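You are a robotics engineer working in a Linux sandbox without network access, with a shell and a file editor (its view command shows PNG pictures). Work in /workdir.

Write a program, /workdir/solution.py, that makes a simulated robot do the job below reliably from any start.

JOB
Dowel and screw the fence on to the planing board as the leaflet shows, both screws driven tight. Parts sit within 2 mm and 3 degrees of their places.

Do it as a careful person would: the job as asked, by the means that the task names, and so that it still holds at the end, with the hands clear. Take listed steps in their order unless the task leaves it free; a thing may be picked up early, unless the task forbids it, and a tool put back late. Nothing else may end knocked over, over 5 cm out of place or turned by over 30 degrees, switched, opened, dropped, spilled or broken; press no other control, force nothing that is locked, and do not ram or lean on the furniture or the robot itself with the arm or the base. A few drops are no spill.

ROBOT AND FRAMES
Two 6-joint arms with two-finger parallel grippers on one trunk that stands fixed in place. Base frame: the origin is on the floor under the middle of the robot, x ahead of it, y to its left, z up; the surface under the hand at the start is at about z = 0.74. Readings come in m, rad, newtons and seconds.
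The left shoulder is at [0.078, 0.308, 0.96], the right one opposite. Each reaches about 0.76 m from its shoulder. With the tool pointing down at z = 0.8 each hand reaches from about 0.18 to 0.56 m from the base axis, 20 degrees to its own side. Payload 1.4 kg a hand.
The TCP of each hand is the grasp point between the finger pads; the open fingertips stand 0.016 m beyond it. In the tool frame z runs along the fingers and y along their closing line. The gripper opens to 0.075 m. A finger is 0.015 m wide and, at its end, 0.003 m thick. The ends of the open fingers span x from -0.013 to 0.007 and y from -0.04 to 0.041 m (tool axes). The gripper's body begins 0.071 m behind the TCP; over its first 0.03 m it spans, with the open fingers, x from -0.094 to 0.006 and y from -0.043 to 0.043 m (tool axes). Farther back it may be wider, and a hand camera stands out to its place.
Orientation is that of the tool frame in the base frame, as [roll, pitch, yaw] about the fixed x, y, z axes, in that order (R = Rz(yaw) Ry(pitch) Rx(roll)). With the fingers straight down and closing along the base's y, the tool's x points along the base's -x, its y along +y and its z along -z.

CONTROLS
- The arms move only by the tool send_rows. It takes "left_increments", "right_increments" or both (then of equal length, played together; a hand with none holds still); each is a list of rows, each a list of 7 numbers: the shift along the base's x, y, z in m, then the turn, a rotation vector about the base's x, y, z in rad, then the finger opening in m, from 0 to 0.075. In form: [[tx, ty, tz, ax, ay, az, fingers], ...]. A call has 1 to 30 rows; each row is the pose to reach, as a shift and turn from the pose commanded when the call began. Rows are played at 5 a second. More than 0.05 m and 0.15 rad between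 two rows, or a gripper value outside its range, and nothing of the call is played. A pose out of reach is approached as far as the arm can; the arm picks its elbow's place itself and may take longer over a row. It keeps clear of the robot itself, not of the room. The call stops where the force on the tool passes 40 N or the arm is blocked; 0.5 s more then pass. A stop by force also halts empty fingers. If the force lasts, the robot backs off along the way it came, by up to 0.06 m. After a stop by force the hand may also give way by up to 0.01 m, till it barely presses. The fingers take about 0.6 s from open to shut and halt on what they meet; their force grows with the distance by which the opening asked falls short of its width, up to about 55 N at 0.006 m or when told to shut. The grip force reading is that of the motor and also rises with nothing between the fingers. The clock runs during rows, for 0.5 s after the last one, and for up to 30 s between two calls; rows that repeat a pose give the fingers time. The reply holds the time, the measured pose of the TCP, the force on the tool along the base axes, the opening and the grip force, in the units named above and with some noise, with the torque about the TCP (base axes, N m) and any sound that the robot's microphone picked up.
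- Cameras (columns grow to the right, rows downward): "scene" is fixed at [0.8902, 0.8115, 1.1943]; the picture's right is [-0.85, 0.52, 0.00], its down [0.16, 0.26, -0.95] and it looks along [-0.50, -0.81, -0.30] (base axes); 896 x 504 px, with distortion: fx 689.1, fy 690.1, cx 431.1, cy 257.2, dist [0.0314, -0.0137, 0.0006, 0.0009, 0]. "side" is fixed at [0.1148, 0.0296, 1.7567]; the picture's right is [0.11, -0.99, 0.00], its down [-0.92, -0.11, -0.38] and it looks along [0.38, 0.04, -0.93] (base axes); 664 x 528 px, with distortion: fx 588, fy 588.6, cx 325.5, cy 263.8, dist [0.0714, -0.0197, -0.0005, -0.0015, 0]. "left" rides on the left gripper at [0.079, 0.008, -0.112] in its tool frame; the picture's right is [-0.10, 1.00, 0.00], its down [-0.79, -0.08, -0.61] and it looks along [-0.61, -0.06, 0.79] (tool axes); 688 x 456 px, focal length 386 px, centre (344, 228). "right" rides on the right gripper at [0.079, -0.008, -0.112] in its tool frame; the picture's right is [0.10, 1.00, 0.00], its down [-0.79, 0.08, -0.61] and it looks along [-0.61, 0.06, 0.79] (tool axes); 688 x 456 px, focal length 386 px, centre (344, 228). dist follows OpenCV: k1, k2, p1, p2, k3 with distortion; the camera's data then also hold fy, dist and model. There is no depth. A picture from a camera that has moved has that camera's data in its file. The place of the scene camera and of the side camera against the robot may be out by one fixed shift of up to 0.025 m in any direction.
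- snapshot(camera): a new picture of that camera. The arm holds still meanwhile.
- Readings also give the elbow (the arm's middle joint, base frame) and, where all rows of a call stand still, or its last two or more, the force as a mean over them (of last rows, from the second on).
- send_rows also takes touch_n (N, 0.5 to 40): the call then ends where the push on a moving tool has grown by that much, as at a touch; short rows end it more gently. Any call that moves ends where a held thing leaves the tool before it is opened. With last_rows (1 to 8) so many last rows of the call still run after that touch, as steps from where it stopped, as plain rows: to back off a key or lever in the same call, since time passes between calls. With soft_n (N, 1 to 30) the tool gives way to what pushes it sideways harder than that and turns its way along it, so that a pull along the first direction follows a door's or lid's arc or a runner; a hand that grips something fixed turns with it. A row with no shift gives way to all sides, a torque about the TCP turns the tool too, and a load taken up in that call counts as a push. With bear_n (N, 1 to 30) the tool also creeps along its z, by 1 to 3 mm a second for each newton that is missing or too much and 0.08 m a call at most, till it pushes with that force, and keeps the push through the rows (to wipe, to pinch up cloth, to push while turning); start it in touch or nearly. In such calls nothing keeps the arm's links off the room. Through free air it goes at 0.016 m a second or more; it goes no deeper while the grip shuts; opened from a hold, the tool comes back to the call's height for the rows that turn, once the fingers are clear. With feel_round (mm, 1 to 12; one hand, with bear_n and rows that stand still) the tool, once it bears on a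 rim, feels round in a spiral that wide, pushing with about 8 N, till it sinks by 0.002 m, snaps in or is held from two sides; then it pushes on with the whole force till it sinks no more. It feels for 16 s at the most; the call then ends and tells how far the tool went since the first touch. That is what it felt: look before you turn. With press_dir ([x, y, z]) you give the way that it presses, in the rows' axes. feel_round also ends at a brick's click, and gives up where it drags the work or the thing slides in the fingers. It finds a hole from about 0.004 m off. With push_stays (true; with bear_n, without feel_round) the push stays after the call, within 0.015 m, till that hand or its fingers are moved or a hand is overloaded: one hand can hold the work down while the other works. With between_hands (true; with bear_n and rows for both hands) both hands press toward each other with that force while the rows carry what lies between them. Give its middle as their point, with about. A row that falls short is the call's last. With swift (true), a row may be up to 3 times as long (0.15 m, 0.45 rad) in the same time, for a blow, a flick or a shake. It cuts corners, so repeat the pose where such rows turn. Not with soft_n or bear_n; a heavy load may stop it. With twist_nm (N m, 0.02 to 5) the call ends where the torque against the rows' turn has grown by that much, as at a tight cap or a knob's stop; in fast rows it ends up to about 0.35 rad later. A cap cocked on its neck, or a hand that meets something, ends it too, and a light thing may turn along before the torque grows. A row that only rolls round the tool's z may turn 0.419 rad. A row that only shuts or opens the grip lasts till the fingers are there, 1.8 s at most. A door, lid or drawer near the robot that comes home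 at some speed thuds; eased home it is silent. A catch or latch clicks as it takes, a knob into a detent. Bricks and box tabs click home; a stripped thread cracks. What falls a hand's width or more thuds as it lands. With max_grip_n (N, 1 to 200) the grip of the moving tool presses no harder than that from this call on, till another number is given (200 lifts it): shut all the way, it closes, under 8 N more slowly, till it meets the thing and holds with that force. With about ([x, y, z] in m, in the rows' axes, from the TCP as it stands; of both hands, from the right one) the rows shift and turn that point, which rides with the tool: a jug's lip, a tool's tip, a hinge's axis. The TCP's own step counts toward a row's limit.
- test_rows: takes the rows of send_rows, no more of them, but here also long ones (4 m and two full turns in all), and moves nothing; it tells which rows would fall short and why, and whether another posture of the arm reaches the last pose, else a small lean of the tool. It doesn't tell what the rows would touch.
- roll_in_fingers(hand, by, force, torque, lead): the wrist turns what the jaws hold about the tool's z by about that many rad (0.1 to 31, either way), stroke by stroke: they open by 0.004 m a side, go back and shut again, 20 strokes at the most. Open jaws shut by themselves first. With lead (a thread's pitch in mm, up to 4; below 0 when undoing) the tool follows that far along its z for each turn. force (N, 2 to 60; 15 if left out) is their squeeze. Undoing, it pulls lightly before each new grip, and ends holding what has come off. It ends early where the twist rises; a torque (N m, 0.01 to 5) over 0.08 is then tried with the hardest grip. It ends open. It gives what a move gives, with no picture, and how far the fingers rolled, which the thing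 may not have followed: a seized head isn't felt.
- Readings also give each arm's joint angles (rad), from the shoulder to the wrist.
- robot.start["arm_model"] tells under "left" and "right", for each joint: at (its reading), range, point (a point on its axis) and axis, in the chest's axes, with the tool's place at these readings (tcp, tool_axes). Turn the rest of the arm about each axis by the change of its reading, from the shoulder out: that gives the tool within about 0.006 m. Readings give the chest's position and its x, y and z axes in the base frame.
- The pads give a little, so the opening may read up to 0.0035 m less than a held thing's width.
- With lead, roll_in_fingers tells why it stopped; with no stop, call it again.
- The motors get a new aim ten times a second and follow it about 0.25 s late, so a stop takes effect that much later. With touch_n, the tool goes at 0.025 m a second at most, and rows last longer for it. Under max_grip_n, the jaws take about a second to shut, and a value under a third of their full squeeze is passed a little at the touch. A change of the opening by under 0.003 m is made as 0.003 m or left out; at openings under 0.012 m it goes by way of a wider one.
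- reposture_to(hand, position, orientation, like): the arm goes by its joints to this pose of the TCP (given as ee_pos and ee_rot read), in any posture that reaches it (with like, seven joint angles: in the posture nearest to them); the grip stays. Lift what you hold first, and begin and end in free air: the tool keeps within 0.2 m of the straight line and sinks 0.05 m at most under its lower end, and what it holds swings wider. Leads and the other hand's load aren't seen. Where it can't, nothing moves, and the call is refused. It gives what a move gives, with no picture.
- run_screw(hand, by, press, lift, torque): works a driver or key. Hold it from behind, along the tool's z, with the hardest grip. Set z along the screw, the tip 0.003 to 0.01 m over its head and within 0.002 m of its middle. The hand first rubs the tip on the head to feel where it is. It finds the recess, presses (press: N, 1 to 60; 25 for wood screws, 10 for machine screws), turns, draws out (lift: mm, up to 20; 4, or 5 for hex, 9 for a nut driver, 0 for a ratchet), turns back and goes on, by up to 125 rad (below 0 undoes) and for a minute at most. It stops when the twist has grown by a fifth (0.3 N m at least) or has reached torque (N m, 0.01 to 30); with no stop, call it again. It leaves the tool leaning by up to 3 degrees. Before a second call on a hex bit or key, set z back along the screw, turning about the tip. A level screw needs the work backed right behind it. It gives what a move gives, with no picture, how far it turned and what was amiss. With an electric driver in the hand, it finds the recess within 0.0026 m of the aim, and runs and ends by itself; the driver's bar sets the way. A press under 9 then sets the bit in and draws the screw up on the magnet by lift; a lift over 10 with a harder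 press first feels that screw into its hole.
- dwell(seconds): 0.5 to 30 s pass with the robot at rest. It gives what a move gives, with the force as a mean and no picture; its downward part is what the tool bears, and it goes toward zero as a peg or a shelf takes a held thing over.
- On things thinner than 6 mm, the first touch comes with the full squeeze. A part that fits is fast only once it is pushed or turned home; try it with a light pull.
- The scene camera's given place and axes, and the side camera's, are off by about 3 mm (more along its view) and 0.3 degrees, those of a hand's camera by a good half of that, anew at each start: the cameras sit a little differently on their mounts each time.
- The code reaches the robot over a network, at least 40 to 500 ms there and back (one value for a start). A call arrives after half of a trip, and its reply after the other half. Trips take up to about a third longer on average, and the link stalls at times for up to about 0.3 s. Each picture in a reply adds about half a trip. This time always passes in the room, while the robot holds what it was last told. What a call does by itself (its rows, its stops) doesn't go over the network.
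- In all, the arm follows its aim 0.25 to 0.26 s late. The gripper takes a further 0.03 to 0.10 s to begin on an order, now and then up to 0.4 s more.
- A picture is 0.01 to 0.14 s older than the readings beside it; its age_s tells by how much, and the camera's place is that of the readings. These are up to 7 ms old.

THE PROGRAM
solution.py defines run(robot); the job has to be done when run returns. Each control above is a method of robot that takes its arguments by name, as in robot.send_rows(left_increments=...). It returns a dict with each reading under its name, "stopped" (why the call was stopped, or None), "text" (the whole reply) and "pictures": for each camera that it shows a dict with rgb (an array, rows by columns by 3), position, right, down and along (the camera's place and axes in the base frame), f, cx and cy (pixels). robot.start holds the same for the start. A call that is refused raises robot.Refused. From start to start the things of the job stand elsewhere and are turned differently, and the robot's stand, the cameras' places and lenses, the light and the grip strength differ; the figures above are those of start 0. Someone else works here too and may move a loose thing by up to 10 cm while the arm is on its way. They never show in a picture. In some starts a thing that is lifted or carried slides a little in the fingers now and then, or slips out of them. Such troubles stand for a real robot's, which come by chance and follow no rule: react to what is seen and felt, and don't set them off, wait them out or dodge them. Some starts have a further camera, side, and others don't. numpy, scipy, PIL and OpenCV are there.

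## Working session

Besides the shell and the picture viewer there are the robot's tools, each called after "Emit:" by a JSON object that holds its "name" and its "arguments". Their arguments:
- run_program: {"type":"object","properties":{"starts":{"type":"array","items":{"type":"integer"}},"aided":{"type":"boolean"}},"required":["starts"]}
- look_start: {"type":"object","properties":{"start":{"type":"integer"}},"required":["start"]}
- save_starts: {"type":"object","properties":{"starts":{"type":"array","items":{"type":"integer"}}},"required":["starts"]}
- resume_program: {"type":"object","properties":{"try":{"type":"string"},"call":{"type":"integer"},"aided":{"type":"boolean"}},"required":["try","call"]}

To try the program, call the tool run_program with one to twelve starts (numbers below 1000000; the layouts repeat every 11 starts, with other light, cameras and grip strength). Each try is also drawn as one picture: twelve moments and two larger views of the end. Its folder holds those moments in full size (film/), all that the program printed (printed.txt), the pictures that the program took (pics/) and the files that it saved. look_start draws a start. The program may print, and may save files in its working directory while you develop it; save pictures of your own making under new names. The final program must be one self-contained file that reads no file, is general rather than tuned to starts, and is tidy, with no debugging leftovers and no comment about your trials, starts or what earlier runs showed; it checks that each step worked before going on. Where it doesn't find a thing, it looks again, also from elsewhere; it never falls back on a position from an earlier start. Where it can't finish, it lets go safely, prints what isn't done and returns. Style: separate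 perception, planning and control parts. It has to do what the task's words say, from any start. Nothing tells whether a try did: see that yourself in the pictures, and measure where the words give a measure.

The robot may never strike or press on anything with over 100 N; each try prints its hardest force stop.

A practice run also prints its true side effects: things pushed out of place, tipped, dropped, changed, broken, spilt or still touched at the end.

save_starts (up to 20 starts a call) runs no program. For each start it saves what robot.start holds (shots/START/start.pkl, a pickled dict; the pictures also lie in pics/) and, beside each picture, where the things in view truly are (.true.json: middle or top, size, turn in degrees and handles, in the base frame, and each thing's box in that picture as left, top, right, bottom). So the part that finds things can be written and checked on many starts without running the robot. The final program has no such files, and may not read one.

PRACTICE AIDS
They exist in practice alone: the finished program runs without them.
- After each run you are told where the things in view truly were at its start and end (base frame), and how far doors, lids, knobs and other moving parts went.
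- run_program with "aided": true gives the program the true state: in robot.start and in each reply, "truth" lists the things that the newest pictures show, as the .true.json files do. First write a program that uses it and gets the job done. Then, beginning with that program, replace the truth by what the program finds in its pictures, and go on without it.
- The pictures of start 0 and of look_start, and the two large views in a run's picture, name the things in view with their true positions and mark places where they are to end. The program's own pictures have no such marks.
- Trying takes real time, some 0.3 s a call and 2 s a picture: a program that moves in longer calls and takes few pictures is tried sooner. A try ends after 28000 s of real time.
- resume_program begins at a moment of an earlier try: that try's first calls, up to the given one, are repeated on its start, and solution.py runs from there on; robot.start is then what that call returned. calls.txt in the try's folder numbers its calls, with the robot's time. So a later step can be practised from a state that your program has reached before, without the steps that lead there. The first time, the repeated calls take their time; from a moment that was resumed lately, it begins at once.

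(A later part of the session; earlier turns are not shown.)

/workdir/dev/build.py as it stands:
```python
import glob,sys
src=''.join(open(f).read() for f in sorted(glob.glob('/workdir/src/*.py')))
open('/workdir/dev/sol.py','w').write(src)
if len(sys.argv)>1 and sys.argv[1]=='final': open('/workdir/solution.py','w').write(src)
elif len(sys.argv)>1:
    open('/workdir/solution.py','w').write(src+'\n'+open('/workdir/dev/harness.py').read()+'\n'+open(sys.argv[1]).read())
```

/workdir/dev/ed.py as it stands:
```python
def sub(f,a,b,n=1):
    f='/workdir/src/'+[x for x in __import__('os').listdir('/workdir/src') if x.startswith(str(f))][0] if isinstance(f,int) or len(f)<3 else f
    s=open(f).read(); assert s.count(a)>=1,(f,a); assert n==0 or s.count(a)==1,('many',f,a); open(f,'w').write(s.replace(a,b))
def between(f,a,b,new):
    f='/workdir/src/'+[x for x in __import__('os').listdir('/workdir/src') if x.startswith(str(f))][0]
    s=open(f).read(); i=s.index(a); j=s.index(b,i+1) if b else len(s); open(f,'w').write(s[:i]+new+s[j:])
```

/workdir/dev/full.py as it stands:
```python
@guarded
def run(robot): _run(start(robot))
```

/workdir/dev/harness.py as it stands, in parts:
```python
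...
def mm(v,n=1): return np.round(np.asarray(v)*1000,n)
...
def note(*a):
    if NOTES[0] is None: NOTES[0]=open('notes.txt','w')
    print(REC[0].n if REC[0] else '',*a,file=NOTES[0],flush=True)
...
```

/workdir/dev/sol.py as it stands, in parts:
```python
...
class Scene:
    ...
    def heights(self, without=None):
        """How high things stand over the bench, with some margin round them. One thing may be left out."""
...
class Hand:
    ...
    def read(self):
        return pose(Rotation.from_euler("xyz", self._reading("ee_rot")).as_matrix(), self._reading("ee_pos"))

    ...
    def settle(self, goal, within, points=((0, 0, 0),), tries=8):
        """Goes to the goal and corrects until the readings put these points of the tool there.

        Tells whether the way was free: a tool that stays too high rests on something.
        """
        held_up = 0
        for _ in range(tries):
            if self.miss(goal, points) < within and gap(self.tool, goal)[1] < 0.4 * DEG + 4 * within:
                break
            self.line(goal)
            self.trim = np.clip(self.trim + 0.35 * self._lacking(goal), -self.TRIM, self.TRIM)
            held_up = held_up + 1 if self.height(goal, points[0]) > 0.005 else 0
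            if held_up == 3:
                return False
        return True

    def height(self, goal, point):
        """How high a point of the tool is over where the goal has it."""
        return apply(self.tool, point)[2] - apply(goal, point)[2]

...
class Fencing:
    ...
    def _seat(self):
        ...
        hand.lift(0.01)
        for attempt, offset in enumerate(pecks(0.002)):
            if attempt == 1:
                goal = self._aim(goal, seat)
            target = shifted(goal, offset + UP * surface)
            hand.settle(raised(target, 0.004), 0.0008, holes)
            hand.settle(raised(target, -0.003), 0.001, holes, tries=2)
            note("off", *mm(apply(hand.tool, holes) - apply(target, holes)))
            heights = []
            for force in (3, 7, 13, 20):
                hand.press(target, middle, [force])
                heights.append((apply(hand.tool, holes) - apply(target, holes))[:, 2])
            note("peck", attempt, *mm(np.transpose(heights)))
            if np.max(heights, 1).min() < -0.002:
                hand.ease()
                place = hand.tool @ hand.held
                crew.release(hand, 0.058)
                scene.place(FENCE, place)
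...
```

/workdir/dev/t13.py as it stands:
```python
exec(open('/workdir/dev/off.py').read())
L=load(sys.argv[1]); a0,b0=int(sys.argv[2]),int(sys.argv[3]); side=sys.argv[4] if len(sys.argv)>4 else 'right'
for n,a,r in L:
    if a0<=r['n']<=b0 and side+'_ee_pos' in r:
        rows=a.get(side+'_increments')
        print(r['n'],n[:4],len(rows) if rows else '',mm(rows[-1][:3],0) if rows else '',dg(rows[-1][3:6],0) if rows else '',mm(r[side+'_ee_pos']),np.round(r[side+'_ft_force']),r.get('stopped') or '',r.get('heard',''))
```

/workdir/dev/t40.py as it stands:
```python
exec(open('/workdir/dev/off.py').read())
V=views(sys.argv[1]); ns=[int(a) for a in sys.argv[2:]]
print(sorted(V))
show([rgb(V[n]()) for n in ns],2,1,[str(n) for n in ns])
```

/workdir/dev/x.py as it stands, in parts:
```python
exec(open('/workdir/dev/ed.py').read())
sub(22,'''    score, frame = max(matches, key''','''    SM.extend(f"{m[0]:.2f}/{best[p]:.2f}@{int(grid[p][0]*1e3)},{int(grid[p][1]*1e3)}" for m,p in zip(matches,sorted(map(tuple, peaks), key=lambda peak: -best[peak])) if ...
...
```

Emit:
{"name": "resume_program", "arguments": {"try": "063_start68", "call": 319}}

```text
start 68: the program ran to its end; ended at 836 s after 197 calls; force stops 5, the hardest at 44 N; side effects: none; picture: runs/065_start68/film.png
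truly, at the start (base frame, m): rebated birch bed middle [0.498, -0.112, 0.752], turned 92.0 degrees; walnut fence middle [0.658, -0.045, 0.751], turned -97.0 degrees; wooden dowel middle [0.386, 0.113, 0.744], turned -49.0 degrees; wooden dowel middle [0.625, 0.141, 0.744], turned 142.0 degrees; wood screw middle [0.504, 0.104, 0.763], turned 8.0 degrees; wood screw middle [0.533, 0.108, 0.763], turned 8.0 degrees; walnut peg middle [0.455, 0.371, 0.765], turned 90.0 degrees; walnut peg middle [0.455, 0.339, 0.765], turned 90.0 degrees; walnut peg middle [0.455, 0.307, 0.765], turned 90.0 degrees; peg block middle [0.455, 0.323, 0.751], turned -90.0 degrees; walnut peg middle [0.455, 0.275, 0.765], turned 90.0 degrees; electric cross screwdriver middle [0.617, -0.321, 0.899], turned 0.0 degrees; way bar (green end pushed in: it drives in; red: o middle [0.617, -0.325, 0.848], slid to 0.005 (shut -0.005, open 0.005); screw stand middle [0.489, 0.102, 0.756], turned 8.0 degrees; electric cross screwdriver shaft middle [0.617, -0.32, 0.795], turned to 0.0 degrees (shut 0.0, open 360.0); tenoned rail middle [0.635, 0.347, 0.756], turned -91.0 degrees
truly, at the end (base frame, m): rebated birch bed middle [0.523, -0.066, 0.752], turned 88.0 degrees; walnut fence middle [0.545, -0.152, 0.775], turned 178.0 degrees; wooden dowel middle [0.492, -0.15, 0.763], turned 137.0 degrees; wooden dowel middle [0.598, -0.154, 0.763], turned 168.0 degrees; wood screw middle [0.504, 0.104, 0.763], turned 8.0 degrees; wood screw middle [0.533, 0.108, 0.763], turned 8.0 degrees; walnut peg middle [0.455, 0.371, 0.765], turned 90.0 degrees; walnut peg middle [0.455, 0.339, 0.765], turned 90.0 degrees; walnut peg middle [0.455, 0.307, 0.765], turned 90.0 degrees; peg block middle [0.455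, 0.323, 0.751], turned -90.0 degrees; walnut peg middle [0.455, 0.275, 0.765], turned 90.0 degrees; electric cross screwdriver middle [0.617, -0.321, 0.899], turned 0.0 degrees; way bar (green end pushed in: it drives in; red: o middle [0.617, -0.325, 0.848], slid to 0.005 (shut -0.005, open 0.005); electric cross screwdriver shaft middle [0.617, -0.32, 0.795], turned to 0.0 degrees (shut 0.0, open 360.0); slotted stile middle [0.575, 0.21, 0.756], turned 1.0 degrees; screw stand middle [0.489, 0.102, 0.756], turned 8.0 degrees
truly, parts that move: way bar (green end pushed in: it drives in; red: o slides from -5 (shut) to 5 (open) mm: 5 at the start, 5 to 5 on the way, 5 at the end; electric cross screwdriver shaft turns from 0 (shut) to 360 (open) degrees: 0 at the start, 0 to 0 on the way, 0 at the end
Trouble: the grip missed.
True
```

```bash
cd /workdir; W=170 dev/n runs/065_start68 | grep -v -e " bed [0-9]" | head -60
```

```text
319 fence cost [29.9 30.9 8.8]
337 nudged [4.8 0.2] 83.15 57.15 60.63
337 fence cost [6.5 5.5 10 36.2 38.5]
352 nudged [7.2 -5.6] 60.63 46.63 47.98
352 fence cost [4.6 8.8 11.4 38.1]
355 fence right 3.2 124 125 [-1.3 1.1 0]
365 take right height 2.6 width 39.5
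372 put 4.9
380 fence right 1.0 91 94 [0.7 -2.4 0]
383 take right height 35.0 width 0
385 TROUBLE the grip missed take:2132 < _take:2408 < fit:2383 < persist:2809
397 fence right 1.0 91 93 [0.1 -1.1 0]
403 take right height 0.0 width 39.5
408 held fence 86 88 [-1 0.6 -0.8] [-0.21 -0.13 -0.15]
413 surface 2.4 [[0.2 0 2.1]
 [0.2 0.2 2.8]]
425 off [0.3 0.1 -1.8] [0.3 0.3 -1.7]
429 peck 0 [-3.3 -3.1 -4 -3.9] [-3.7 -2.9 -3.1 -2.7]
443 datum 2.4
453 datum 2.4
462 home 1 10.5 1.3 46
465 anchor False [-0.3 -0.7 -1.2]
472 home 0 3.2 0.6 46
475 anchor False [-0.3 0.4 -0.5]
481 home 1 2.8 1.2 46
484 anchor False [-0.2 -0.5 -0.9]
490 home 0 1.3 0.6 46
493 anchor False [0.2 -0.4 0]
498 home 1 1.0 0.9 46
501 anchor False [0.5 0 1.1]
506 home 0 0.5 0.4 46
513 home 1 0.7 1.1 46
```

View /workdir/runs/065_start68/film.png

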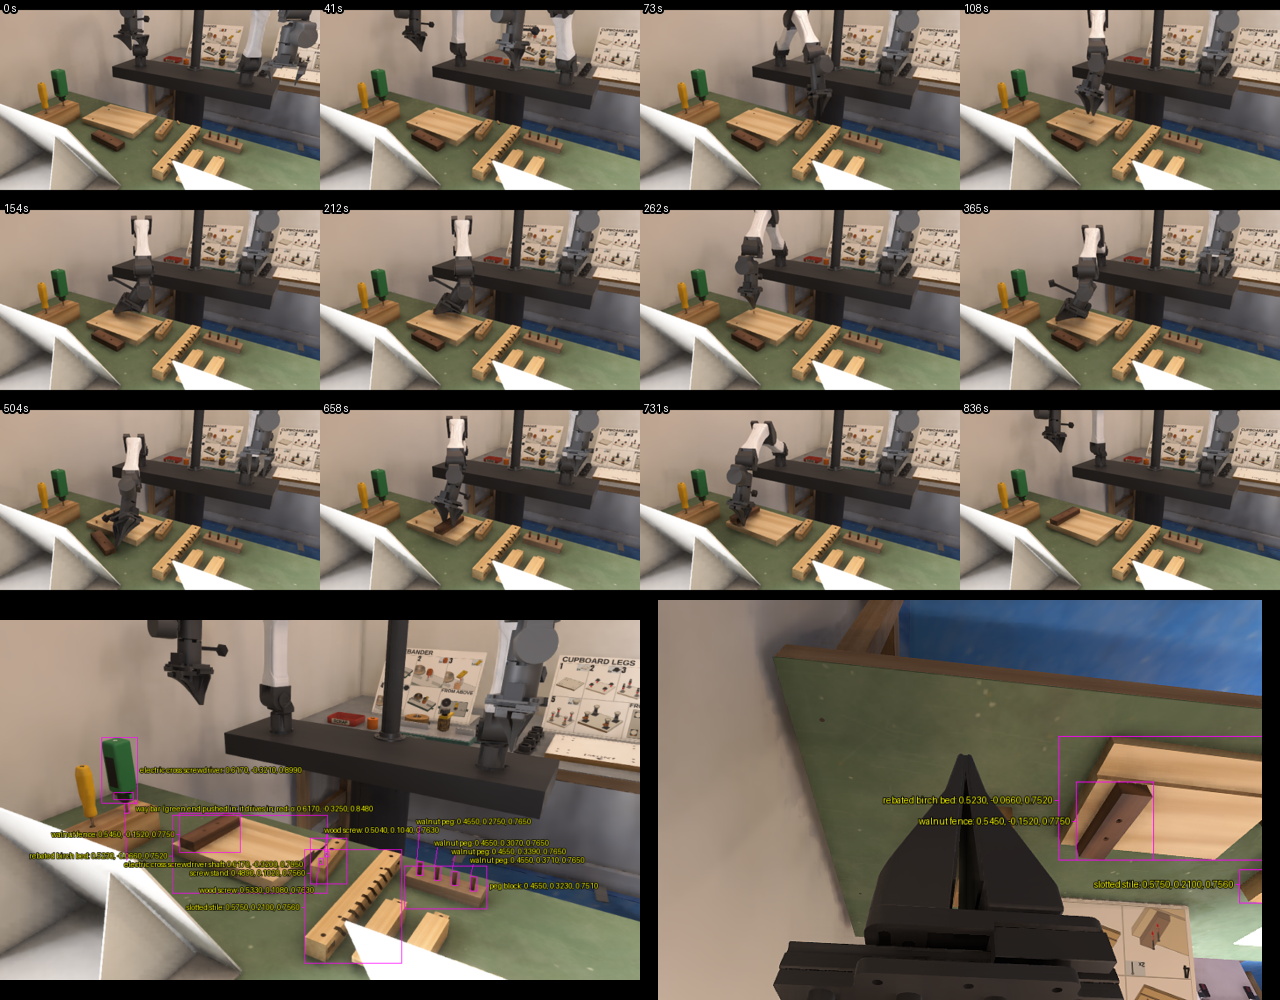

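```bash
cd /workdir; python3 dev/t13.py runs/065_start68 376 404; python3 dev/t40.py runs/065_start68 380 397
```

```text
376 send 5 [ 3. -0. 40.] [ 0. -1. -0.] [502.  -25.  818.6] [ 0.  0. -1.]  
377 send 17 [-116.    2.   18.] [-18.  49.  44.] [390.1 -23.6 843.7] [-4. -3. -1.]  
379 send 13 [165.  -2. -16.] [ 12. -35. -45.] [550.9 -23.  829.8] [-1. -1. -0.]  
381 send 5 [  0.  -3. -26.] [ 0.  0. -1.] [552.7 -26.9 804.5] [-2. -2. -1.]  
382 send 2 [0. 0. 0.] [0. 0. 0.] [554.  -26.2 806.3] [-0. -0.  0.]  
383 send 3 [-1. -0. -3.] [-0.  0.  0.] [553.2 -27.3 802.8] [ 0.  0. -0.]  
384 send 4 [0. 0. 0.] [0. 0. 0.] [553.1 -27.3 802.6] [-0.  0.  0.]  
385 send 6 [ 3.  0. 45.] [ 0. -1.  0.] [553.2 -27.4 837.5] [-0.  0. -1.]  
386 send 19 [-256. -354.  152.] [ 1. 22.  3.] [ 299.1 -382.6  995.6] [ 1. -1.  0.]  
387 send    [ 299.1 -382.5  995.5] [-0. -0. -0.]  
389 send    [ 299.  -382.6  995.5] [-0.  0.  0.]  
391 send    [ 298.9 -382.5  995.5] [ 1. -0.  0.]  
392 send 20 [269. 259. -62.] [  3. -17.  20.] [ 567.2 -123.6  934. ] [7. 2. 2.]  
394 send 12 [-147.  -21.   35.] [-8. 19.  4.] [ 420.7 -143.4  967.3] [-4. -2. -1.]  
396 send 12 [ 132.  120. -142.] [  4. -25. -26.] [551.8 -23.7 830. ] [-2. -2.  0.]  
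398 send 5 [  1.  -5. -26.] [ 0.  0. -1.] [553.1 -26.1 805.8] [1. 0. 0.]  
399 send 3 [-2.  5. -0.] [0. 0. 0.] [551.1 -23.8 803.8] [ 1. -1.  0.]  
400 send 4 [  1.  -4. -19.] [ 0.  0. -0.] [551.3 -26.9 786.1] [-3. -2.  1.]  
401 send 2 [-0.  1.  2.] [-0.  0.  1.] [552.1 -24.6 786.7] [-0. -1. -1.]  
402 send 1 [-1.  0. -4.] [ 0.  0. -1.] [551.1 -25.4 782.3] [1. 1. 0.]  
403 send 4 [0. 0. 0.] [0. 0. 0.] [551.  -25.1 782.6] [ 1. -1.  1.]  
404 send 5 [ 2.  1. 44.] [ 0. -1.  0.] [549.1 -26.8 813.4] [-4. -3. -1.]  
[321, 337, 340, 352, 355, 378, 380, 388, 390, 393, 395, 397, 408]
```

View /workdir/v/m.png

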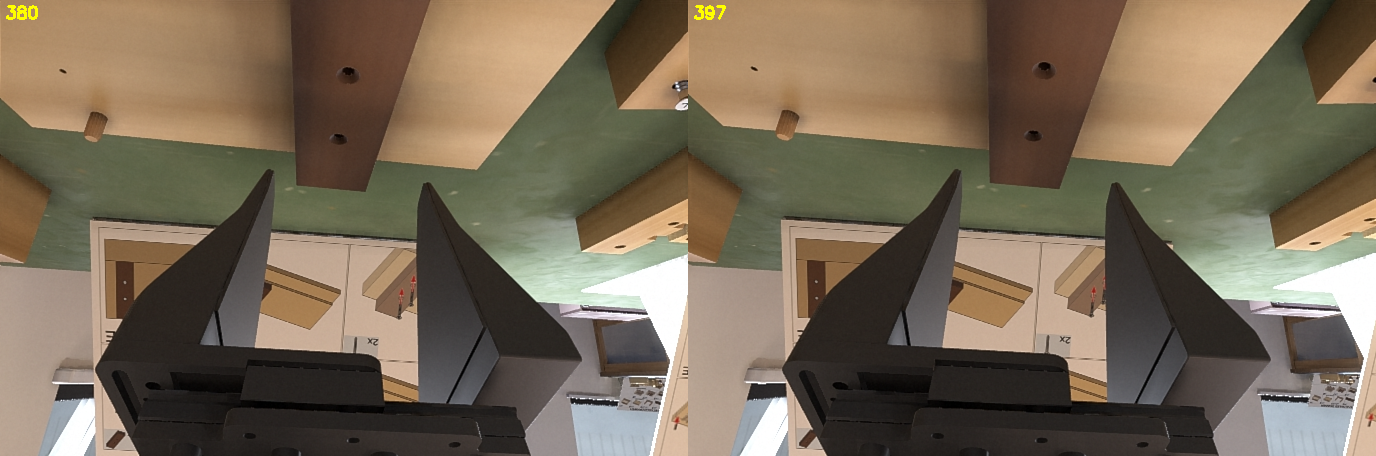

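```bash
cd /workdir; cat > /tmp/p.py <<'EOF'
exec(open('/workdir/dev/ed.py').read())
sub(40,"""        held_up = 0
        for _ in range(tries):""","""        heights = []
        for _ in range(tries):""")
sub(40,"""            held_up = held_up + 1 if self.height(goal, points[0]) > 0.005 else 0
            if held_up == 3:
                return False
""","""            heights.append(self.height(goal, points[0]))
            if len(heights) > 2 and min(heights[-3:]) > max(0.006 + within, heights[-3] - 0.001):
                note("held up", mm(heights))
                return False
""")
EOF
python3 /tmp/p.py; python3 dev/build.py dev/full.py
```

```text
(no output)
```

Emit:
{"name": "run_program", "arguments": {"starts": [69,70,71,72,73,74,75,76,77,78,79]}}

```text
start 69: the program ran to its end; ended at 957 s after 602 calls; force stops 5, the hardest at 45 N; side effects: none; picture: runs/066_start69/film.png
truly, at the start (base frame, m): rebated birch bed middle [0.495, -0.13, 0.752], turned 88.0 degrees; walnut fence middle [0.678, 0.076, 0.751], turned -175.0 degrees; wooden dowel middle [0.681, -0.075, 0.744], turned 74.0 degrees; wooden dowel middle [0.544, 0.108, 0.744], turned -156.0 degrees; wood screw middle [0.465, 0.071, 0.763], turned 10.0 degrees; wood screw middle [0.494, 0.076, 0.763], turned 10.0 degrees; walnut peg middle [0.455, 0.321, 0.765], turned 90.0 degrees; walnut peg middle [0.455, 0.289, 0.765], turned 90.0 degrees; walnut peg middle [0.455, 0.257, 0.765], turned 90.0 degrees; peg block middle [0.455, 0.273, 0.751], turned -90.0 degrees; walnut peg middle [0.455, 0.225, 0.765], turned 90.0 degrees; screw stand middle [0.45, 0.068, 0.756], turned 10.0 degrees; electric cross screwdriver middle [0.617, -0.371, 0.899],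 turned 0.0 degrees; way bar (green end pushed in: it drives in; red: o middle [0.617, -0.376, 0.848], slid to 0.005 (shut -0.005, open 0.005); tenoned rail middle [0.635, 0.297, 0.756], turned -91.0 degrees; electric cross screwdriver shaft middle [0.617, -0.37, 0.795], turned to 0.0 degrees (shut 0.0, open 360.0)
truly, at the end (base frame, m): rebated birch bed middle [0.493, -0.126, 0.752], turned 88.0 degrees; walnut fence middle [0.515, -0.212, 0.775], turned 178.0 degrees; wooden dowel middle [0.568, -0.214, 0.763], turned 57.0 degrees; wooden dowel middle [0.462, -0.21, 0.764], turned 28.0 degrees; wood screw middle [0.495, -0.211, 0.768], turned -5.0 degrees; wood screw middle [0.535, -0.213, 0.768], turned 41.0 degrees; walnut peg middle [0.455, 0.321, 0.765], turned 90.0 degrees; walnut peg middle [0.455, 0.289, 0.765], turned 90.0 degrees; walnut peg middle [0.455, 0.257, 0.765], turned 90.0 degrees; peg block middle [0.455, 0.273, 0.751], turned -90.0 degrees; walnut peg middle [0.455, 0.225, 0.765], turned 90.0 degrees; electric cross screwdriver middle [0.616, -0.367, 0.899], turned 1.0 degrees; way bar (green end pushed in: it drives in; red: o middle [0.617, -0.374, 0.849], slid to 0.005 (shut -0.005, open 0.005); electric cross screwdriver shaft middle [0.617, -0.37, 0.795], turned to -5175.9 degrees (shut 0.0, open 360.0); tenoned rail middle [0.635, 0.297, 0.756], turned -91.0 degrees; screw stand middle [0.449, 0.065, 0.756], turned 9.0 degrees
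truly, parts that move: way bar (green end pushed in: it drives in; red: o slides from -5 (shut) to 5 (open) mm: 5 at the start, 5 to 5 on the way, 5 at the end; electric cross screwdriver shaft turns from 0 (shut) to 360 (open) degrees: 0 at the start, -5176.1 to 0.1 on the way, -5175.9 at the end
The fence is dowelled and screwed on.

start 70: the program ran to its end; ended at 1128 s after 729 calls; force stops 5, the hardest at 49 N; side effects: none; picture: runs/066_start70/film.png
truly, at the start (base frame, m): rebated birch bed middle [0.466, -0.182, 0.752], turned 94.0 degrees; walnut fence middle [0.623, 0.063, 0.751], turned -22.0 degrees; wooden dowel middle [0.333, -0.022, 0.744], turned -166.0 degrees; wooden dowel middle [0.66, -0.018, 0.744], turned 33.0 degrees; wood screw middle [0.446, 0.055, 0.763], turned -27.0 degrees; wood screw middle [0.473, 0.042, 0.763], turned -27.0 degrees; walnut peg middle [0.405, 0.321, 0.765], turned 90.0 degrees; walnut peg middle [0.405, 0.289, 0.765], turned 90.0 degrees; walnut peg middle [0.405, 0.257, 0.765], turned 90.0 degrees; peg block middle [0.405, 0.273, 0.751], turned -90.0 degrees; electric cross screwdriver middle [0.567, -0.371, 0.899], turned 0.0 degrees; walnut peg middle [0.405, 0.225, 0.765], turned 90.0 degrees; way bar (green end pushed in: it drives in; red: o middle [0.567, -0.376, 0.848], slid to 0.005 (shut -0.005, open 0.005); electric cross screwdriver shaft middle [0.567, -0.37, 0.795], turned to 0.0 degrees (shut 0.0, open 360.0); cross screwdriver middle [0.651, -0.37, 0.841], turned 0.0 degrees; tool block middle [0.61, -0.37, 0.775], turned 0.0 degrees
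truly, at the end (base frame, m): rebated birch bed middle [0.529, -0.133, 0.752], turned 94.0 degrees; walnut fence middle [0.56, -0.216, 0.775], turned 4.0 degrees; wooden dowel middle [0.507, -0.22, 0.763], turned 124.0 degrees; wooden dowel middle [0.613, -0.212, 0.763], turned -174.0 degrees; wood screw middle [0.58, -0.214, 0.768], turned 65.0 degrees; walnut peg middle [0.405, 0.321, 0.765], turned 90.0 degrees; walnut peg middle [0.405, 0.289, 0.765], turned 90.0 degrees; walnut peg middle [0.405, 0.257, 0.765], turned 90.0 degrees; electric cross screwdriver middle [0.57, -0.37, 0.899], turned -1.0 degrees; peg block middle [0.405, 0.273, 0.751], turned -90.0 degrees; walnut peg middle [0.405, 0.225, 0.765], turned 90.0 degrees; way bar (green end pushed in: it drives in; red: o middle [0.569, -0.375, 0.848], slid to 0.005 (shut -0.005, open 0.005); electric cross screwdriver shaft middle [0.568, -0.37, 0.795], turned to -5146.5 degrees (shut 0.0, open 360.0); cross screwdriver middle [0.651, -0.37, 0.841], turned 0.0 degrees; tenoned rail middle [0.585, 0.297, 0.756], turned -91.0 degrees; tool block middle [0.61, -0.37, 0.775], turned 0.0 degrees
truly, parts that move: way bar (green end pushed in: it drives in; red: o slides from -5 (shut) to 5 (open) mm: 5 at the start, 5 to 5 on the way, 5 at the end; electric cross screwdriver shaft turns from 0 (shut) to 360 (open) degrees: 0 at the start, -5146.7 to 0 on the way, -5146.5 at the end
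Trouble: the right arm's move was cut short (stopped in row 6 (right hand): the arm was blocked; the commanded pose is now the measured one).
Trouble: the left camera doesn't find the work.
The fence is dowelled and screwed on.

start 71: the program ran to its end; ended at 794 s after 566 calls; force stops 6, the hardest at 50 N; side effects: none; picture: runs/066_start71/film.png
truly, at the start (base frame, m): rebated birch bed middle [0.433, -0.188, 0.752], turned 91.0 degrees; walnut fence middle [0.661, 0.059, 0.751], turned -10.0 degrees; wooden dowel middle [0.575, -0.013, 0.744], turned 151.0 degrees; wooden dowel middle [0.646, 0.117, 0.744], turned 131.0 degrees; wood screw middle [0.483, 0.035, 0.763], turned 3.0 degrees; wood screw middle [0.513, 0.036, 0.763], turned 3.0 degrees; walnut peg middle [0.405, 0.321, 0.765], turned 90.0 degrees; walnut peg middle [0.405, 0.289, 0.765], turned 90.0 degrees; walnut peg middle [0.405, 0.257, 0.765], turned 90.0 degrees; peg block middle [0.405, 0.273, 0.751], turned -90.0 degrees; electric cross screwdriver middle [0.567, -0.371, 0.899], turned 0.0 degrees; walnut peg middle [0.405, 0.225, 0.765], turned 90.0 degrees; way bar (green end pushed in: it drives in; red: o middle [0.567, -0.376, 0.848], slid to 0.005 (shut -0.005, open 0.005); electric cross screwdriver shaft middle [0.567, -0.37, 0.795], turned to 0.0 degrees (shut 0.0, open 360.0); screw stand middle [0.468, 0.033, 0.756], turned 3.0 degrees; cross screwdriver middle [0.651, -0.37, 0.841], turned 0.0 degrees
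truly, at the end (base frame, m): rebated birch bed middle [0.434, -0.188, 0.752], turned 91.0 degrees; walnut fence middle [0.46, -0.273, 0.775], turned 1.0 degrees; wooden dowel middle [0.407, -0.274, 0.763], turned -119.0 degrees; wooden dowel middle [0.513, -0.272, 0.763], turned -21.0 degrees; wood screw middle [0.44, -0.273, 0.768], turned 11.0 degrees; wood screw middle [0.48, -0.273, 0.768], turned 3.0 degrees; walnut peg middle [0.405, 0.321, 0.765], turned 90.0 degrees; walnut peg middle [0.405, 0.289, 0.765], turned 90.0 degrees; walnut peg middle [0.405, 0.257, 0.765], turned 90.0 degrees; electric cross screwdriver middle [0.566, -0.369, 0.899], turned 1.0 degrees; peg block middle [0.405, 0.273, 0.751], turned -90.0 degrees; walnut peg middle [0.405, 0.225, 0.765], turned 90.0 degrees; way bar (green end pushed in: it drives in; red: o middle [0.567, -0.374, 0.849], slid to 0.005 (shut -0.005, open 0.005); electric cross screwdriver shaft middle [0.567, -0.37, 0.795], turned to -5215.4 degrees (shut 0.0, open 360.0); cross screwdriver middle [0.651, -0.37, 0.841], turned 0.0 degrees; tool block middle [0.61, -0.37, 0.775], turned 0.0 degrees
truly, parts that move: way bar (green end pushed in: it drives in; red: o slides from -5 (shut) to 5 (open) mm: 5 at the start, 5 to 5 on the way, 5 at the end; electric cross screwdriver shaft turns from 0 (shut) to 360 (open) degrees: 0 at the start, -5215.6 to 0 on the way, -5215.4 at the end
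The fence is dowelled and screwed on.

start 72: the program ran to its end; ended at 857 s after 566 calls; force stops 3, the hardest at 44 N; side effects: none; picture: runs/066_start72/film.png
truly, at the start (base frame, m): rebated birch bed middle [0.45, 0.013, 0.752], turned 84.0 degrees; walnut fence middle [0.648, 0.022, 0.751], turned -89.0 degrees; wooden dowel middle [0.591, 0.223, 0.744], turned 53.0 degrees; wooden dowel middle [0.599, 0.06, 0.744], turned -106.0 degrees; wood screw middle [0.457, 0.198, 0.763], turned 5.0 degrees; wood screw middle [0.487, 0.2, 0.763], turned 5.0 degrees; screw stand middle [0.442, 0.196, 0.756], turned 5.0 degrees; walnut peg middle [0.405, 0.375, 0.765], turned 90.0 degrees; walnut peg middle [0.405, 0.407, 0.765], turned 90.0 degrees; slotted stile middle [0.525, 0.31, 0.756], turned 1.0 degrees; peg block middle [0.405, 0.423, 0.751], turned -90.0 degrees; walnut peg middle [0.405, 0.439, 0.765], turned 90.0 degrees; walnut peg middle [0.405, 0.471, 0.765], turned 90.0 degrees; electric cross screwdriver middle [0.567, -0.221, 0.899], turned 0.0 degrees; way bar (green end pushed in: it drives in; red: o middle [0.567, -0.225, 0.848], slid to 0.005 (shut -0.005, open 0.005); tenoned rail middle [0.585, 0.378, 0.756], turned -89.0 degrees
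truly, at the end (base frame, m): rebated birch bed middle [0.449, 0.014, 0.752], turned 84.0 degrees; walnut fence middle [0.464, -0.073, 0.775], turned -6.0 degrees; wooden dowel middle [0.412, -0.067, 0.763], turned 149.0 degrees; wooden dowel middle [0.517, -0.079, 0.763], turned -180.0 degrees; wood screw middle [0.444, -0.071, 0.768], turned -7.0 degrees; wood screw middle [0.484, -0.075, 0.768], turned -60.0 degrees; walnut peg middle [0.405, 0.375, 0.765], turned 90.0 degrees; walnut peg middle [0.405, 0.407, 0.765], turned 90.0 degrees; walnut peg middle [0.405, 0.439, 0.765], turned 90.0 degrees; walnut peg middle [0.405, 0.471, 0.765], turned 90.0 degrees; peg block middle [0.405, 0.423, 0.751], turned -90.0 degrees; electric cross screwdriver middle [0.565, -0.223, 0.899], turned 0.0 degrees; screw stand middle [0.44, 0.195, 0.756], turned 3.0 degrees; slotted stile middle [0.525, 0.31, 0.756], turned 1.0 degrees; way bar (green end pushed in: it drives in; red: o middle [0.566, -0.227, 0.848], slid to 0.005 (shut -0.005, open 0.005); electric cross screwdriver shaft middle [0.567, -0.22, 0.795], turned to -5332.4 degrees (shut 0.0, open 360.0)
truly, parts that move: way bar (green end pushed in: it drives in; red: o slides from -5 (shut) to 5 (open) mm: 5 at the start, 5 to 5 on the way, 5 at the end; electric cross screwdriver shaft turns from 0 (shut) to 360 (open) degrees: 0 at the start, -5332.4 to 0 on the way, -5332.4 at the end
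The fence is dowelled and screwed on.

start 73: the program ran to its end; ended at 980 s after 659 calls; force stops 5, the hardest at 44 N; side effects: none; picture: runs/066_start73/film.png
truly, at the start (base frame, m): rebated birch bed middle [0.49, -0.086, 0.752], turned 94.0 degrees; walnut fence middle [0.657, 0.101, 0.751], turned 6.0 degrees; wooden dowel middle [0.501, 0.151, 0.744], turned 77.0 degrees; wooden dowel middle [0.645, -0.072, 0.744], turned 63.0 degrees; wood screw middle [0.501, 0.085, 0.763], turned 2.0 degrees; wood screw middle [0.531, 0.086, 0.763], turned 2.0 degrees; walnut peg middle [0.455, 0.275, 0.765], turned 90.0 degrees; walnut peg middle [0.455, 0.307, 0.765], turned 90.0 degrees; walnut peg middle [0.455, 0.339, 0.765], turned 90.0 degrees; peg block middle [0.455, 0.323, 0.751], turned -90.0 degrees; screw stand middle [0.486, 0.084, 0.756], turned 2.0 degrees; walnut peg middle [0.455, 0.371, 0.765], turned 90.0 degrees; slotted stile middle [0.575, 0.21, 0.756], turned 1.0 degrees; tenoned rail middle [0.635, 0.278, 0.756], turned -89.0 degrees; electric cross screwdriver middle [0.617, -0.321, 0.899], turned 0.0 degrees; way bar (green end pushed in: it drives in; red: o middle [0.617, -0.326, 0.848], slid to 0.005 (shut -0.005, open 0.005)
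truly, at the end (base frame, m): rebated birch bed middle [0.489, -0.085, 0.752], turned 94.0 degrees; walnut fence middle [0.52, -0.168, 0.775], turned 4.0 degrees; wooden dowel middle [0.467, -0.172, 0.763], turned 178.0 degrees; wooden dowel middle [0.573, -0.165, 0.763], turned 160.0 degrees; wood screw middle [0.5, -0.169, 0.768], turned 10.0 degrees; wood screw middle [0.54, -0.167, 0.768], turned 95.0 degrees; peg block middle [0.455, 0.323, 0.751], turned -90.0 degrees; walnut peg middle [0.455, 0.275, 0.765], turned 90.0 degrees; electric cross screwdriver middle [0.616, -0.319, 0.899], turned 0.0 degrees; way bar (green end pushed in: it drives in; red: o middle [0.616, -0.324, 0.849], slid to 0.005 (shut -0.005, open 0.005); electric cross screwdriver shaft middle [0.617, -0.32, 0.795], turned to -5125.4 degrees (shut 0.0, open 360.0); slotted stile middle [0.575, 0.21, 0.756], turned 1.0 degrees; tenoned rail middle [0.635, 0.347, 0.756], turned -91.0 degrees; tenoned rail middle [0.635, 0.278, 0.756], turned -89.0 degrees; screw stand middle [0.483, 0.083, 0.756], turned 1.0 degrees; tool block middle [0.66, -0.32, 0.775], turned 0.0 degrees
truly, parts that move: way bar (green end pushed in: it drives in; red: o slides from -5 (shut) to 5 (open) mm: 5 at the start, 5 to 5 on the way, 5 at the end; electric cross screwdriver shaft turns from 0 (shut) to 360 (open) degrees: 0 at the start, -5125.7 to 0.1 on the way, -5125.4 at the end
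The fence is dowelled and screwed on.

start 74: the program ran to its end; ended at 1114 s after 625 calls; force stops 6, the hardest at 45 N; side effects: none; picture: runs/066_start74/film.png
truly, at the start (base frame, m): rebated birch bed middle [0.46, -0.131, 0.752], turned 89.0 degrees; walnut fence middle [0.635, 0.087, 0.751], turned 180.0 degrees; wooden dowel middle [0.496, 0.128, 0.744], turned 168.0 degrees; wooden dowel middle [0.673, 0.026, 0.744], turned -153.0 degrees; wood screw middle [0.473, 0.036, 0.763], turned 2.0 degrees; wood screw middle [0.503, 0.037, 0.763], turned 2.0 degrees; walnut peg middle [0.405, 0.275, 0.765], turned 90.0 degrees; walnut peg middle [0.405, 0.307, 0.765], turned 90.0 degrees; screw stand middle [0.458, 0.035, 0.756], turned 2.0 degrees; walnut peg middle [0.405, 0.339, 0.765], turned 90.0 degrees; peg block middle [0.405, 0.323, 0.751], turned -90.0 degrees; slotted stile middle [0.525, 0.21, 0.756], turned 1.0 degrees; walnut peg middle [0.405, 0.371, 0.765], turned 90.0 degrees; electric cross screwdriver middle [0.567, -0.321, 0.899], turned 0.0 degrees; way bar (green end pushed in: it drives in; red: o middle [0.567, -0.326, 0.848], slid to 0.005 (shut -0.005, open 0.005); tenoned rail middle [0.585, 0.278, 0.756], turned -89.0 degrees
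truly, at the end (base frame, m): rebated birch bed middle [0.458, -0.129, 0.752], turned 88.0 degrees; walnut fence middle [0.48, -0.214, 0.775], turned 178.0 degrees; wooden dowel middle [0.427, -0.213, 0.763], turned 128.0 degrees; wooden dowel middle [0.533, -0.216, 0.764], turned 131.0 degrees; wood screw middle [0.46, -0.214, 0.768], turned -91.0 degrees; wood screw middle [0.5, -0.215, 0.768], turned 33.0 degrees; walnut peg middle [0.405, 0.371, 0.765], turned 90.0 degrees; walnut peg middle [0.405, 0.339, 0.765], turned 90.0 degrees; walnut peg middle [0.405, 0.307, 0.765], turned 90.0 degrees; peg block middle [0.405, 0.323, 0.751], turned -90.0 degrees; walnut peg middle [0.405, 0.275, 0.765], turned 90.0 degrees; electric cross screwdriver middle [0.566, -0.318, 0.899], turned 0.0 degrees; way bar (green end pushed in: it drives in; red: o middle [0.566, -0.324, 0.849], slid to 0.005 (shut -0.005, open 0.005); electric cross screwdriver shaft middle [0.567, -0.32, 0.795], turned to -5275.2 degrees (shut 0.0, open 360.0); slotted stile middle [0.525, 0.21, 0.756], turned 1.0 degrees; tenoned rail middle [0.585, 0.347, 0.756], turned -91.0 degrees
truly, parts that move: way bar (green end pushed in: it drives in; red: o slides from -5 (shut) to 5 (open) mm: 5 at the start, 5 to 5 on the way, 5 at the end; electric cross screwdriver shaft turns from 0 (shut) to 360 (open) degrees: 0 at the start, -5275.2 to 0 on the way, -5275.2 at the end
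Trouble: the fence is no longer where it was.
The fence is dowelled and screwed on.

start 75: the program ran to its end; ended at 1020 s after 607 calls; force stops 7, the hardest at 46 N; side effects: none; picture: runs/066_start75/film.png
truly, at the start (base frame, m): rebated birch bed middle [0.443, -0.069, 0.752], turned 85.0 degrees; walnut fence middle [0.773, 0.116, 0.751], turned -38.0 degrees; wooden dowel middle [0.624, -0.034, 0.744], turned 15.0 degrees; wooden dowel middle [0.558, 0.175, 0.744], turned -10.0 degrees; wood screw middle [0.481, 0.126, 0.763], turned 9.0 degrees; wood screw middle [0.511, 0.131, 0.763], turned 9.0 degrees; walnut peg middle [0.405, 0.421, 0.765], turned 90.0 degrees; walnut peg middle [0.405, 0.389, 0.765], turned 90.0 degrees; walnut peg middle [0.405, 0.357, 0.765], turned 90.0 degrees; peg block middle [0.405, 0.373, 0.751], turned -90.0 degrees; walnut peg middle [0.405, 0.325, 0.765], turned 90.0 degrees; electric cross screwdriver middle [0.567, -0.271, 0.899], turned 0.0 degrees; way bar (green end pushed in: it drives in; red: o middle [0.567, -0.275, 0.848], slid to 0.005 (shut -0.005, open 0.005); electric cross screwdriver shaft middle [0.567, -0.27, 0.795], turned to 0.0 degrees (shut 0.0, open 360.0); tenoned rail middle [0.585, 0.397, 0.756], turned -91.0 degrees; cross screwdriver middle [0.651, -0.27, 0.841], turned 0.0 degrees
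truly, at the end (base frame, m): rebated birch bed middle [0.446, -0.072, 0.752], turned 85.0 degrees; walnut fence middle [0.464, -0.159, 0.775], turned -5.0 degrees; wooden dowel middle [0.517, -0.163, 0.763], turned 136.0 degrees; wooden dowel middle [0.411, -0.154, 0.764], turned 143.0 degrees; wood screw middle [0.444, -0.157, 0.768], turned -4.0 degrees; wood screw middle [0.484, -0.16, 0.768], turned -72.0 degrees; walnut peg middle [0.405, 0.389, 0.765], turned 90.0 degrees; walnut peg middle [0.405, 0.357, 0.765], turned 90.0 degrees; walnut peg middle [0.405, 0.421, 0.765], turned 90.0 degrees; walnut peg middle [0.405, 0.325, 0.765], turned 90.0 degrees; peg block middle [0.405, 0.373, 0.751], turned -90.0 degrees; electric cross screwdriver middle [0.566, -0.272, 0.899], turned 1.0 degrees; way bar (green end pushed in: it drives in; red: o middle [0.567, -0.276, 0.848], slid to 0.005 (shut -0.005, open 0.005); electric cross screwdriver shaft middle [0.567, -0.27, 0.795], turned to -5300.1 degrees (shut 0.0, open 360.0); slotted stile middle [0.525, 0.26, 0.756], turned 1.0 degrees; tenoned rail middle [0.585, 0.397, 0.756], turned -91.0 degrees
truly, parts that move: way bar (green end pushed in: it drives in; red: o slides from -5 (shut) to 5 (open) mm: 5 at the start, 5 to 5 on the way, 5 at the end; electric cross screwdriver shaft turns from 0 (shut) to 360 (open) degrees: 0 at the start, -5300.6 to 0.6 on the way, -5300.1 at the end
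Trouble: the right arm's move was cut short (stopped in row 4 (right hand): the held thing left the tool; the commanded pose is now the measured one).
The fence is dowelled and screwed on.

start 76: the program ran to its end; ended at 396 s after 211 calls; force stops 0; side effects: none; picture: runs/066_start76/film.png
truly, at the start (base frame, m): rebated birch bed middle [0.461, -0.191, 0.752], turned 79.0 degrees; walnut fence middle [0.579, 0.031, 0.751], turned 169.0 degrees; wooden dowel middle [0.607, -0.219, 0.744], turned -20.0 degrees; wooden dowel middle [0.719, -0.066, 0.744], turned 171.0 degrees; wood screw middle [0.441, 0.018, 0.763], turned 1.0 degrees; wood screw middle [0.471, 0.019, 0.763], turned 1.0 degrees; electric cross screwdriver middle [0.567, -0.421, 0.899], turned 0.0 degrees; walnut peg middle [0.405, 0.271, 0.765], turned 90.0 degrees; way bar (green end pushed in: it drives in; red: o middle [0.567, -0.426, 0.848], slid to 0.005 (shut -0.005, open 0.005); walnut peg middle [0.405, 0.239, 0.765], turned 90.0 degrees; walnut peg middle [0.405, 0.207, 0.765], turned 90.0 degrees; electric cross screwdriver shaft middle [0.567, -0.42, 0.795], turned to 0.0 degrees (shut 0.0, open 360.0); peg block middle [0.405, 0.223, 0.751], turned -90.0 degrees; walnut peg middle [0.405, 0.175, 0.765], turned 90.0 degrees; cross screwdriver middle [0.651, -0.42, 0.841], turned 0.0 degrees; tool block middle [0.61, -0.42, 0.775], turned 0.0 degrees
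truly, at the end (base frame, m): rebated birch bed middle [0.461, -0.191, 0.752], turned 79.0 degrees; walnut fence middle [0.579, 0.031, 0.751], turned 169.0 degrees; wooden dowel middle [0.418, -0.27, 0.764], turned 82.0 degrees; wooden dowel middle [0.835, -0.047, 0.744], turned -174.0 degrees; wood screw middle [0.441, 0.018, 0.763], turned 1.0 degrees; wood screw middle [0.471, 0.019, 0.763], turned 1.0 degrees; walnut peg middle [0.405, 0.271, 0.765], turned 90.0 degrees; electric cross screwdriver middle [0.567, -0.421, 0.899], turned 0.0 degrees; walnut peg middle [0.405, 0.239, 0.765], turned 90.0 degrees; way bar (green end pushed in: it drives in; red: o middle [0.567, -0.426, 0.848], slid to 0.005 (shut -0.005, open 0.005); walnut peg middle [0.405, 0.207, 0.765], turned 90.0 degrees; peg block middle [0.405, 0.223, 0.751], turned -90.0 degrees; walnut peg middle [0.405, 0.175, 0.765], turned 90.0 degrees; electric cross screwdriver shaft middle [0.567, -0.42, 0.795], turned to 0.0 degrees (shut 0.0, open 360.0); cross screwdriver middle [0.651, -0.42, 0.841], turned 0.0 degrees; tool block middle [0.61, -0.42, 0.775], turned 0.0 degrees
truly, parts that move: way bar (green end pushed in: it drives in; red: o slides from -5 (shut) to 5 (open) mm: 5 at the start, 5 to 5 on the way, 5 at the end; electric cross screwdriver shaft turns from 0 (shut) to 360 (open) degrees: 0 at the start, 0 to 0 on the way, 0 at the end
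Trouble: the grip missed.
Trouble: no dowel is to be had.
Trouble: no dowel is to be had.
Trouble: no dowel is to be had.
Trouble: no dowel is to be had.
Not done: dowel 2, the fence, screw 1, screw 2.

start 77: the program ran to its end; ended at 1018 s after 655 calls; force stops 6, the hardest at 50 N; side effects: none; picture: runs/066_start77/film.png
truly, at the start (base frame, m): rebated birch bed middle [0.449, -0.182, 0.752], turned 95.0 degrees; walnut fence middle [0.638, 0.02, 0.751], turned -179.0 degrees; wooden dowel middle [0.609, -0.084, 0.744], turned 139.0 degrees; wooden dowel middle [0.605, 0.083, 0.744], turned 42.0 degrees; wood screw middle [0.443, 0.083, 0.763], turned 11.0 degrees; wood screw middle [0.473, 0.088, 0.763], turned 11.0 degrees; walnut peg middle [0.405, 0.321, 0.765], turned 90.0 degrees; walnut peg middle [0.405, 0.289, 0.765], turned 90.0 degrees; walnut peg middle [0.405, 0.257, 0.765], turned 90.0 degrees; peg block middle [0.405, 0.273, 0.751], turned -90.0 degrees; electric cross screwdriver middle [0.567, -0.371, 0.899], turned 0.0 degrees; walnut peg middle [0.405, 0.225, 0.765], turned 90.0 degrees; way bar (green end pushed in: it drives in; red: o middle [0.567, -0.376, 0.848], slid to 0.005 (shut -0.005, open 0.005); electric cross screwdriver shaft middle [0.567, -0.37, 0.795], turned to 0.0 degrees (shut 0.0, open 360.0); cross screwdriver middle [0.651, -0.37, 0.841], turned 0.0 degrees; tool block middle [0.61, -0.37, 0.775], turned 0.0 degrees
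truly, at the end (base frame, m): rebated birch bed middle [0.449, -0.181, 0.752], turned 95.0 degrees; walnut fence middle [0.481, -0.263, 0.775], turned -175.0 degrees; wooden dowel middle [0.533, -0.259, 0.763], turned 108.0 degrees; wooden dowel middle [0.428, -0.268, 0.764], turned 131.0 degrees; wood screw middle [0.461, -0.265, 0.768], turned 69.0 degrees; wood screw middle [0.501, -0.262, 0.768], turned 4.0 degrees; walnut peg middle [0.405, 0.321, 0.765], turned 90.0 degrees; walnut peg middle [0.405, 0.289, 0.765], turned 90.0 degrees; walnut peg middle [0.405, 0.257, 0.765], turned 90.0 degrees; peg block middle [0.405, 0.273, 0.751], turned -90.0 degrees; electric cross screwdriver middle [0.567, -0.369, 0.899], turned 0.0 degrees; walnut peg middle [0.405, 0.225, 0.765], turned 90.0 degrees; way bar (green end pushed in: it drives in; red: o middle [0.567, -0.374, 0.849], slid to 0.005 (shut -0.005, open 0.005); electric cross screwdriver shaft middle [0.567, -0.37, 0.795], turned to -5117.9 degrees (shut 0.0, open 360.0); cross screwdriver middle [0.651, -0.37, 0.841], turned 0.0 degrees; tenoned rail middle [0.585, 0.297, 0.756], turned -91.0 degrees
truly, parts that move: way bar (green end pushed in: it drives in; red: o slides from -5 (shut) to 5 (open) mm: 5 at the start, 5 to 5 on the way, 5 at the end; electric cross screwdriver shaft turns from 0 (shut) to 360 (open) degrees: 0 at the start, -5118.4 to 0 on the way, -5117.9 at the end
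The fence is dowelled and screwed on.

start 78: the program ran to its end; ended at 874 s after 630 calls; force stops 6, the hardest at 47 N; side effects: none; picture: runs/066_start78/film.png
truly, at the start (base frame, m): rebated birch bed middle [0.47, -0.165, 0.752], turned 90.0 degrees; walnut fence middle [0.652, 0.048, 0.751], turned 56.0 degrees; wooden dowel middle [0.593, -0.059, 0.744], turned -145.0 degrees; wooden dowel middle [0.509, -0.008, 0.744], turned 62.0 degrees; wood screw middle [0.503, 0.072, 0.763], turned -13.0 degrees; wood screw middle [0.532, 0.065, 0.763], turned -13.0 degrees; walnut peg middle [0.405, 0.321, 0.765], turned 90.0 degrees; walnut peg middle [0.405, 0.289, 0.765], turned 90.0 degrees; walnut peg middle [0.405, 0.257, 0.765], turned 90.0 degrees; peg block middle [0.405, 0.273, 0.751], turned -90.0 degrees; electric cross screwdriver middle [0.567, -0.371, 0.899], turned 0.0 degrees; walnut peg middle [0.405, 0.225, 0.765], turned 90.0 degrees; way bar (green end pushed in: it drives in; red: o middle [0.567, -0.376, 0.848], slid to 0.005 (shut -0.005, open 0.005); electric cross screwdriver shaft middle [0.567, -0.37, 0.795], turned to 0.0 degrees (shut 0.0, open 360.0); cross screwdriver middle [0.651, -0.37, 0.841], turned 0.0 degrees; tool block middle [0.61, -0.37, 0.775], turned 0.0 degrees
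truly, at the end (base frame, m): rebated birch bed middle [0.469, -0.164, 0.752], turned 89.0 degrees; walnut fence middle [0.493, -0.249, 0.775], turned -1.0 degrees; wooden dowel middle [0.546, -0.249, 0.763], turned -139.0 degrees; wooden dowel middle [0.44, -0.248, 0.763], turned 106.0 degrees; wood screw middle [0.473, -0.249, 0.768], turned 29.0 degrees; wood screw middle [0.513, -0.249, 0.768], turned -77.0 degrees; walnut peg middle [0.405, 0.321, 0.765], turned 90.0 degrees; walnut peg middle [0.405, 0.289, 0.765], turned 90.0 degrees; electric cross screwdriver middle [0.564, -0.369, 0.899], turned 1.0 degrees; walnut peg middle [0.405, 0.257, 0.765], turned 90.0 degrees; peg block middle [0.405, 0.273, 0.751], turned -90.0 degrees; walnut peg middle [0.405, 0.225, 0.765], turned 90.0 degrees; way bar (green end pushed in: it drives in; red: o middle [0.565, -0.375, 0.849], slid to 0.005 (shut -0.005, open 0.005); electric cross screwdriver shaft middle [0.567, -0.371, 0.795], turned to -5210.1 degrees (shut 0.0, open 360.0); cross screwdriver middle [0.65, -0.37, 0.841], turned 0.0 degrees; tool block middle [0.609, -0.371, 0.775], turned 0.0 degrees
truly, parts that move: way bar (green end pushed in: it drives in; red: o slides from -5 (shut) to 5 (open) mm: 5 at the start, 5 to 5 on the way, 5 at the end; electric cross screwdriver shaft turns from 0 (shut) to 360 (open) degrees: 0 at the start, -5210.1 to 0 on the way, -5210.1 at the end
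The fence is dowelled and screwed on.

start 79: the program ran to its end; ended at 766 s after 397 calls; force stops 0; side effects: planing fence on the floor; picture: runs/066_start79/film.png
truly, at the start (base frame, m): rebated birch bed middle [0.498, -0.112, 0.752], turned 92.0 degrees; walnut fence middle [0.658, -0.045, 0.751], turned -97.0 degrees; wooden dowel middle [0.386, 0.113, 0.744], turned -49.0 degrees; wooden dowel middle [0.625, 0.141, 0.744], turned 142.0 degrees; wood screw middle [0.504, 0.104, 0.763], turned 8.0 degrees; wood screw middle [0.533, 0.108, 0.763], turned 8.0 degrees; walnut peg middle [0.455, 0.371, 0.765], turned 90.0 degrees; walnut peg middle [0.455, 0.339, 0.765], turned 90.0 degrees; walnut peg middle [0.455, 0.307, 0.765], turned 90.0 degrees; peg block middle [0.455, 0.323, 0.751], turned -90.0 degrees; walnut peg middle [0.455, 0.275, 0.765], turned 90.0 degrees; electric cross screwdriver middle [0.617, -0.321, 0.899], turned 0.0 degrees; screw stand middle [0.489, 0.102, 0.756], turned 8.0 degrees; way bar (green end pushed in: it drives in; red: o middle [0.617, -0.326, 0.848], slid to 0.005 (shut -0.005, open 0.005); electric cross screwdriver shaft middle [0.617, -0.32, 0.795], turned to 0.0 degrees (shut 0.0, open 360.0); tenoned rail middle [0.635, 0.347, 0.756], turned -91.0 degrees
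truly, at the end (base frame, m): rebated birch bed middle [0.499, -0.111, 0.752], turned 92.0 degrees; walnut fence middle [0.252, -0.217, 0.011], turned -88.0 degrees; wooden dowel middle [0.474, -0.197, 0.763], turned -169.0 degrees; wooden dowel middle [0.58, -0.193, 0.764], turned 126.0 degrees; wood screw middle [0.504, 0.104, 0.763], turned 8.0 degrees; wood screw middle [0.533, 0.108, 0.763], turned 8.0 degrees; walnut peg middle [0.455, 0.371, 0.765], turned 90.0 degrees; walnut peg middle [0.455, 0.339, 0.765], turned 90.0 degrees; walnut peg middle [0.455, 0.307, 0.765], turned 90.0 degrees; peg block middle [0.455, 0.323, 0.751], turned -90.0 degrees; walnut peg middle [0.455, 0.275, 0.765], turned 90.0 degrees; electric cross screwdriver middle [0.617, -0.321, 0.899], turned 0.0 degrees; way bar (green end pushed in: it drives in; red: o middle [0.617, -0.326, 0.848], slid to 0.005 (shut -0.005, open 0.005); electric cross screwdriver shaft middle [0.617, -0.32, 0.795], turned to 0.0 degrees (shut 0.0, open 360.0); slotted stile middle [0.575, 0.21, 0.756], turned 1.0 degrees; screw stand middle [0.489, 0.102, 0.756], turned 8.0 degrees
truly, parts that move: way bar (green end pushed in: it drives in; red: o slides from -5 (shut) to 5 (open) mm: 5 at the start, 5 to 5 on the way, 5 at the end; electric cross screwdriver shaft turns from 0 (shut) to 360 (open) degrees: 0 at the start, 0 to 0 on the way, 0 at the end
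Trouble: the right arm's move was cut short (stopped in row 5 (right hand): the held thing left the tool; the commanded pose is now the measured one).
Trouble: the fence is no longer where it was.
Trouble: the fence is no longer where it was.
Trouble: the fence is no longer where it was.
Trouble: the fence is no longer where it was.
Not done: the fence, screw 1, screw 2.
```

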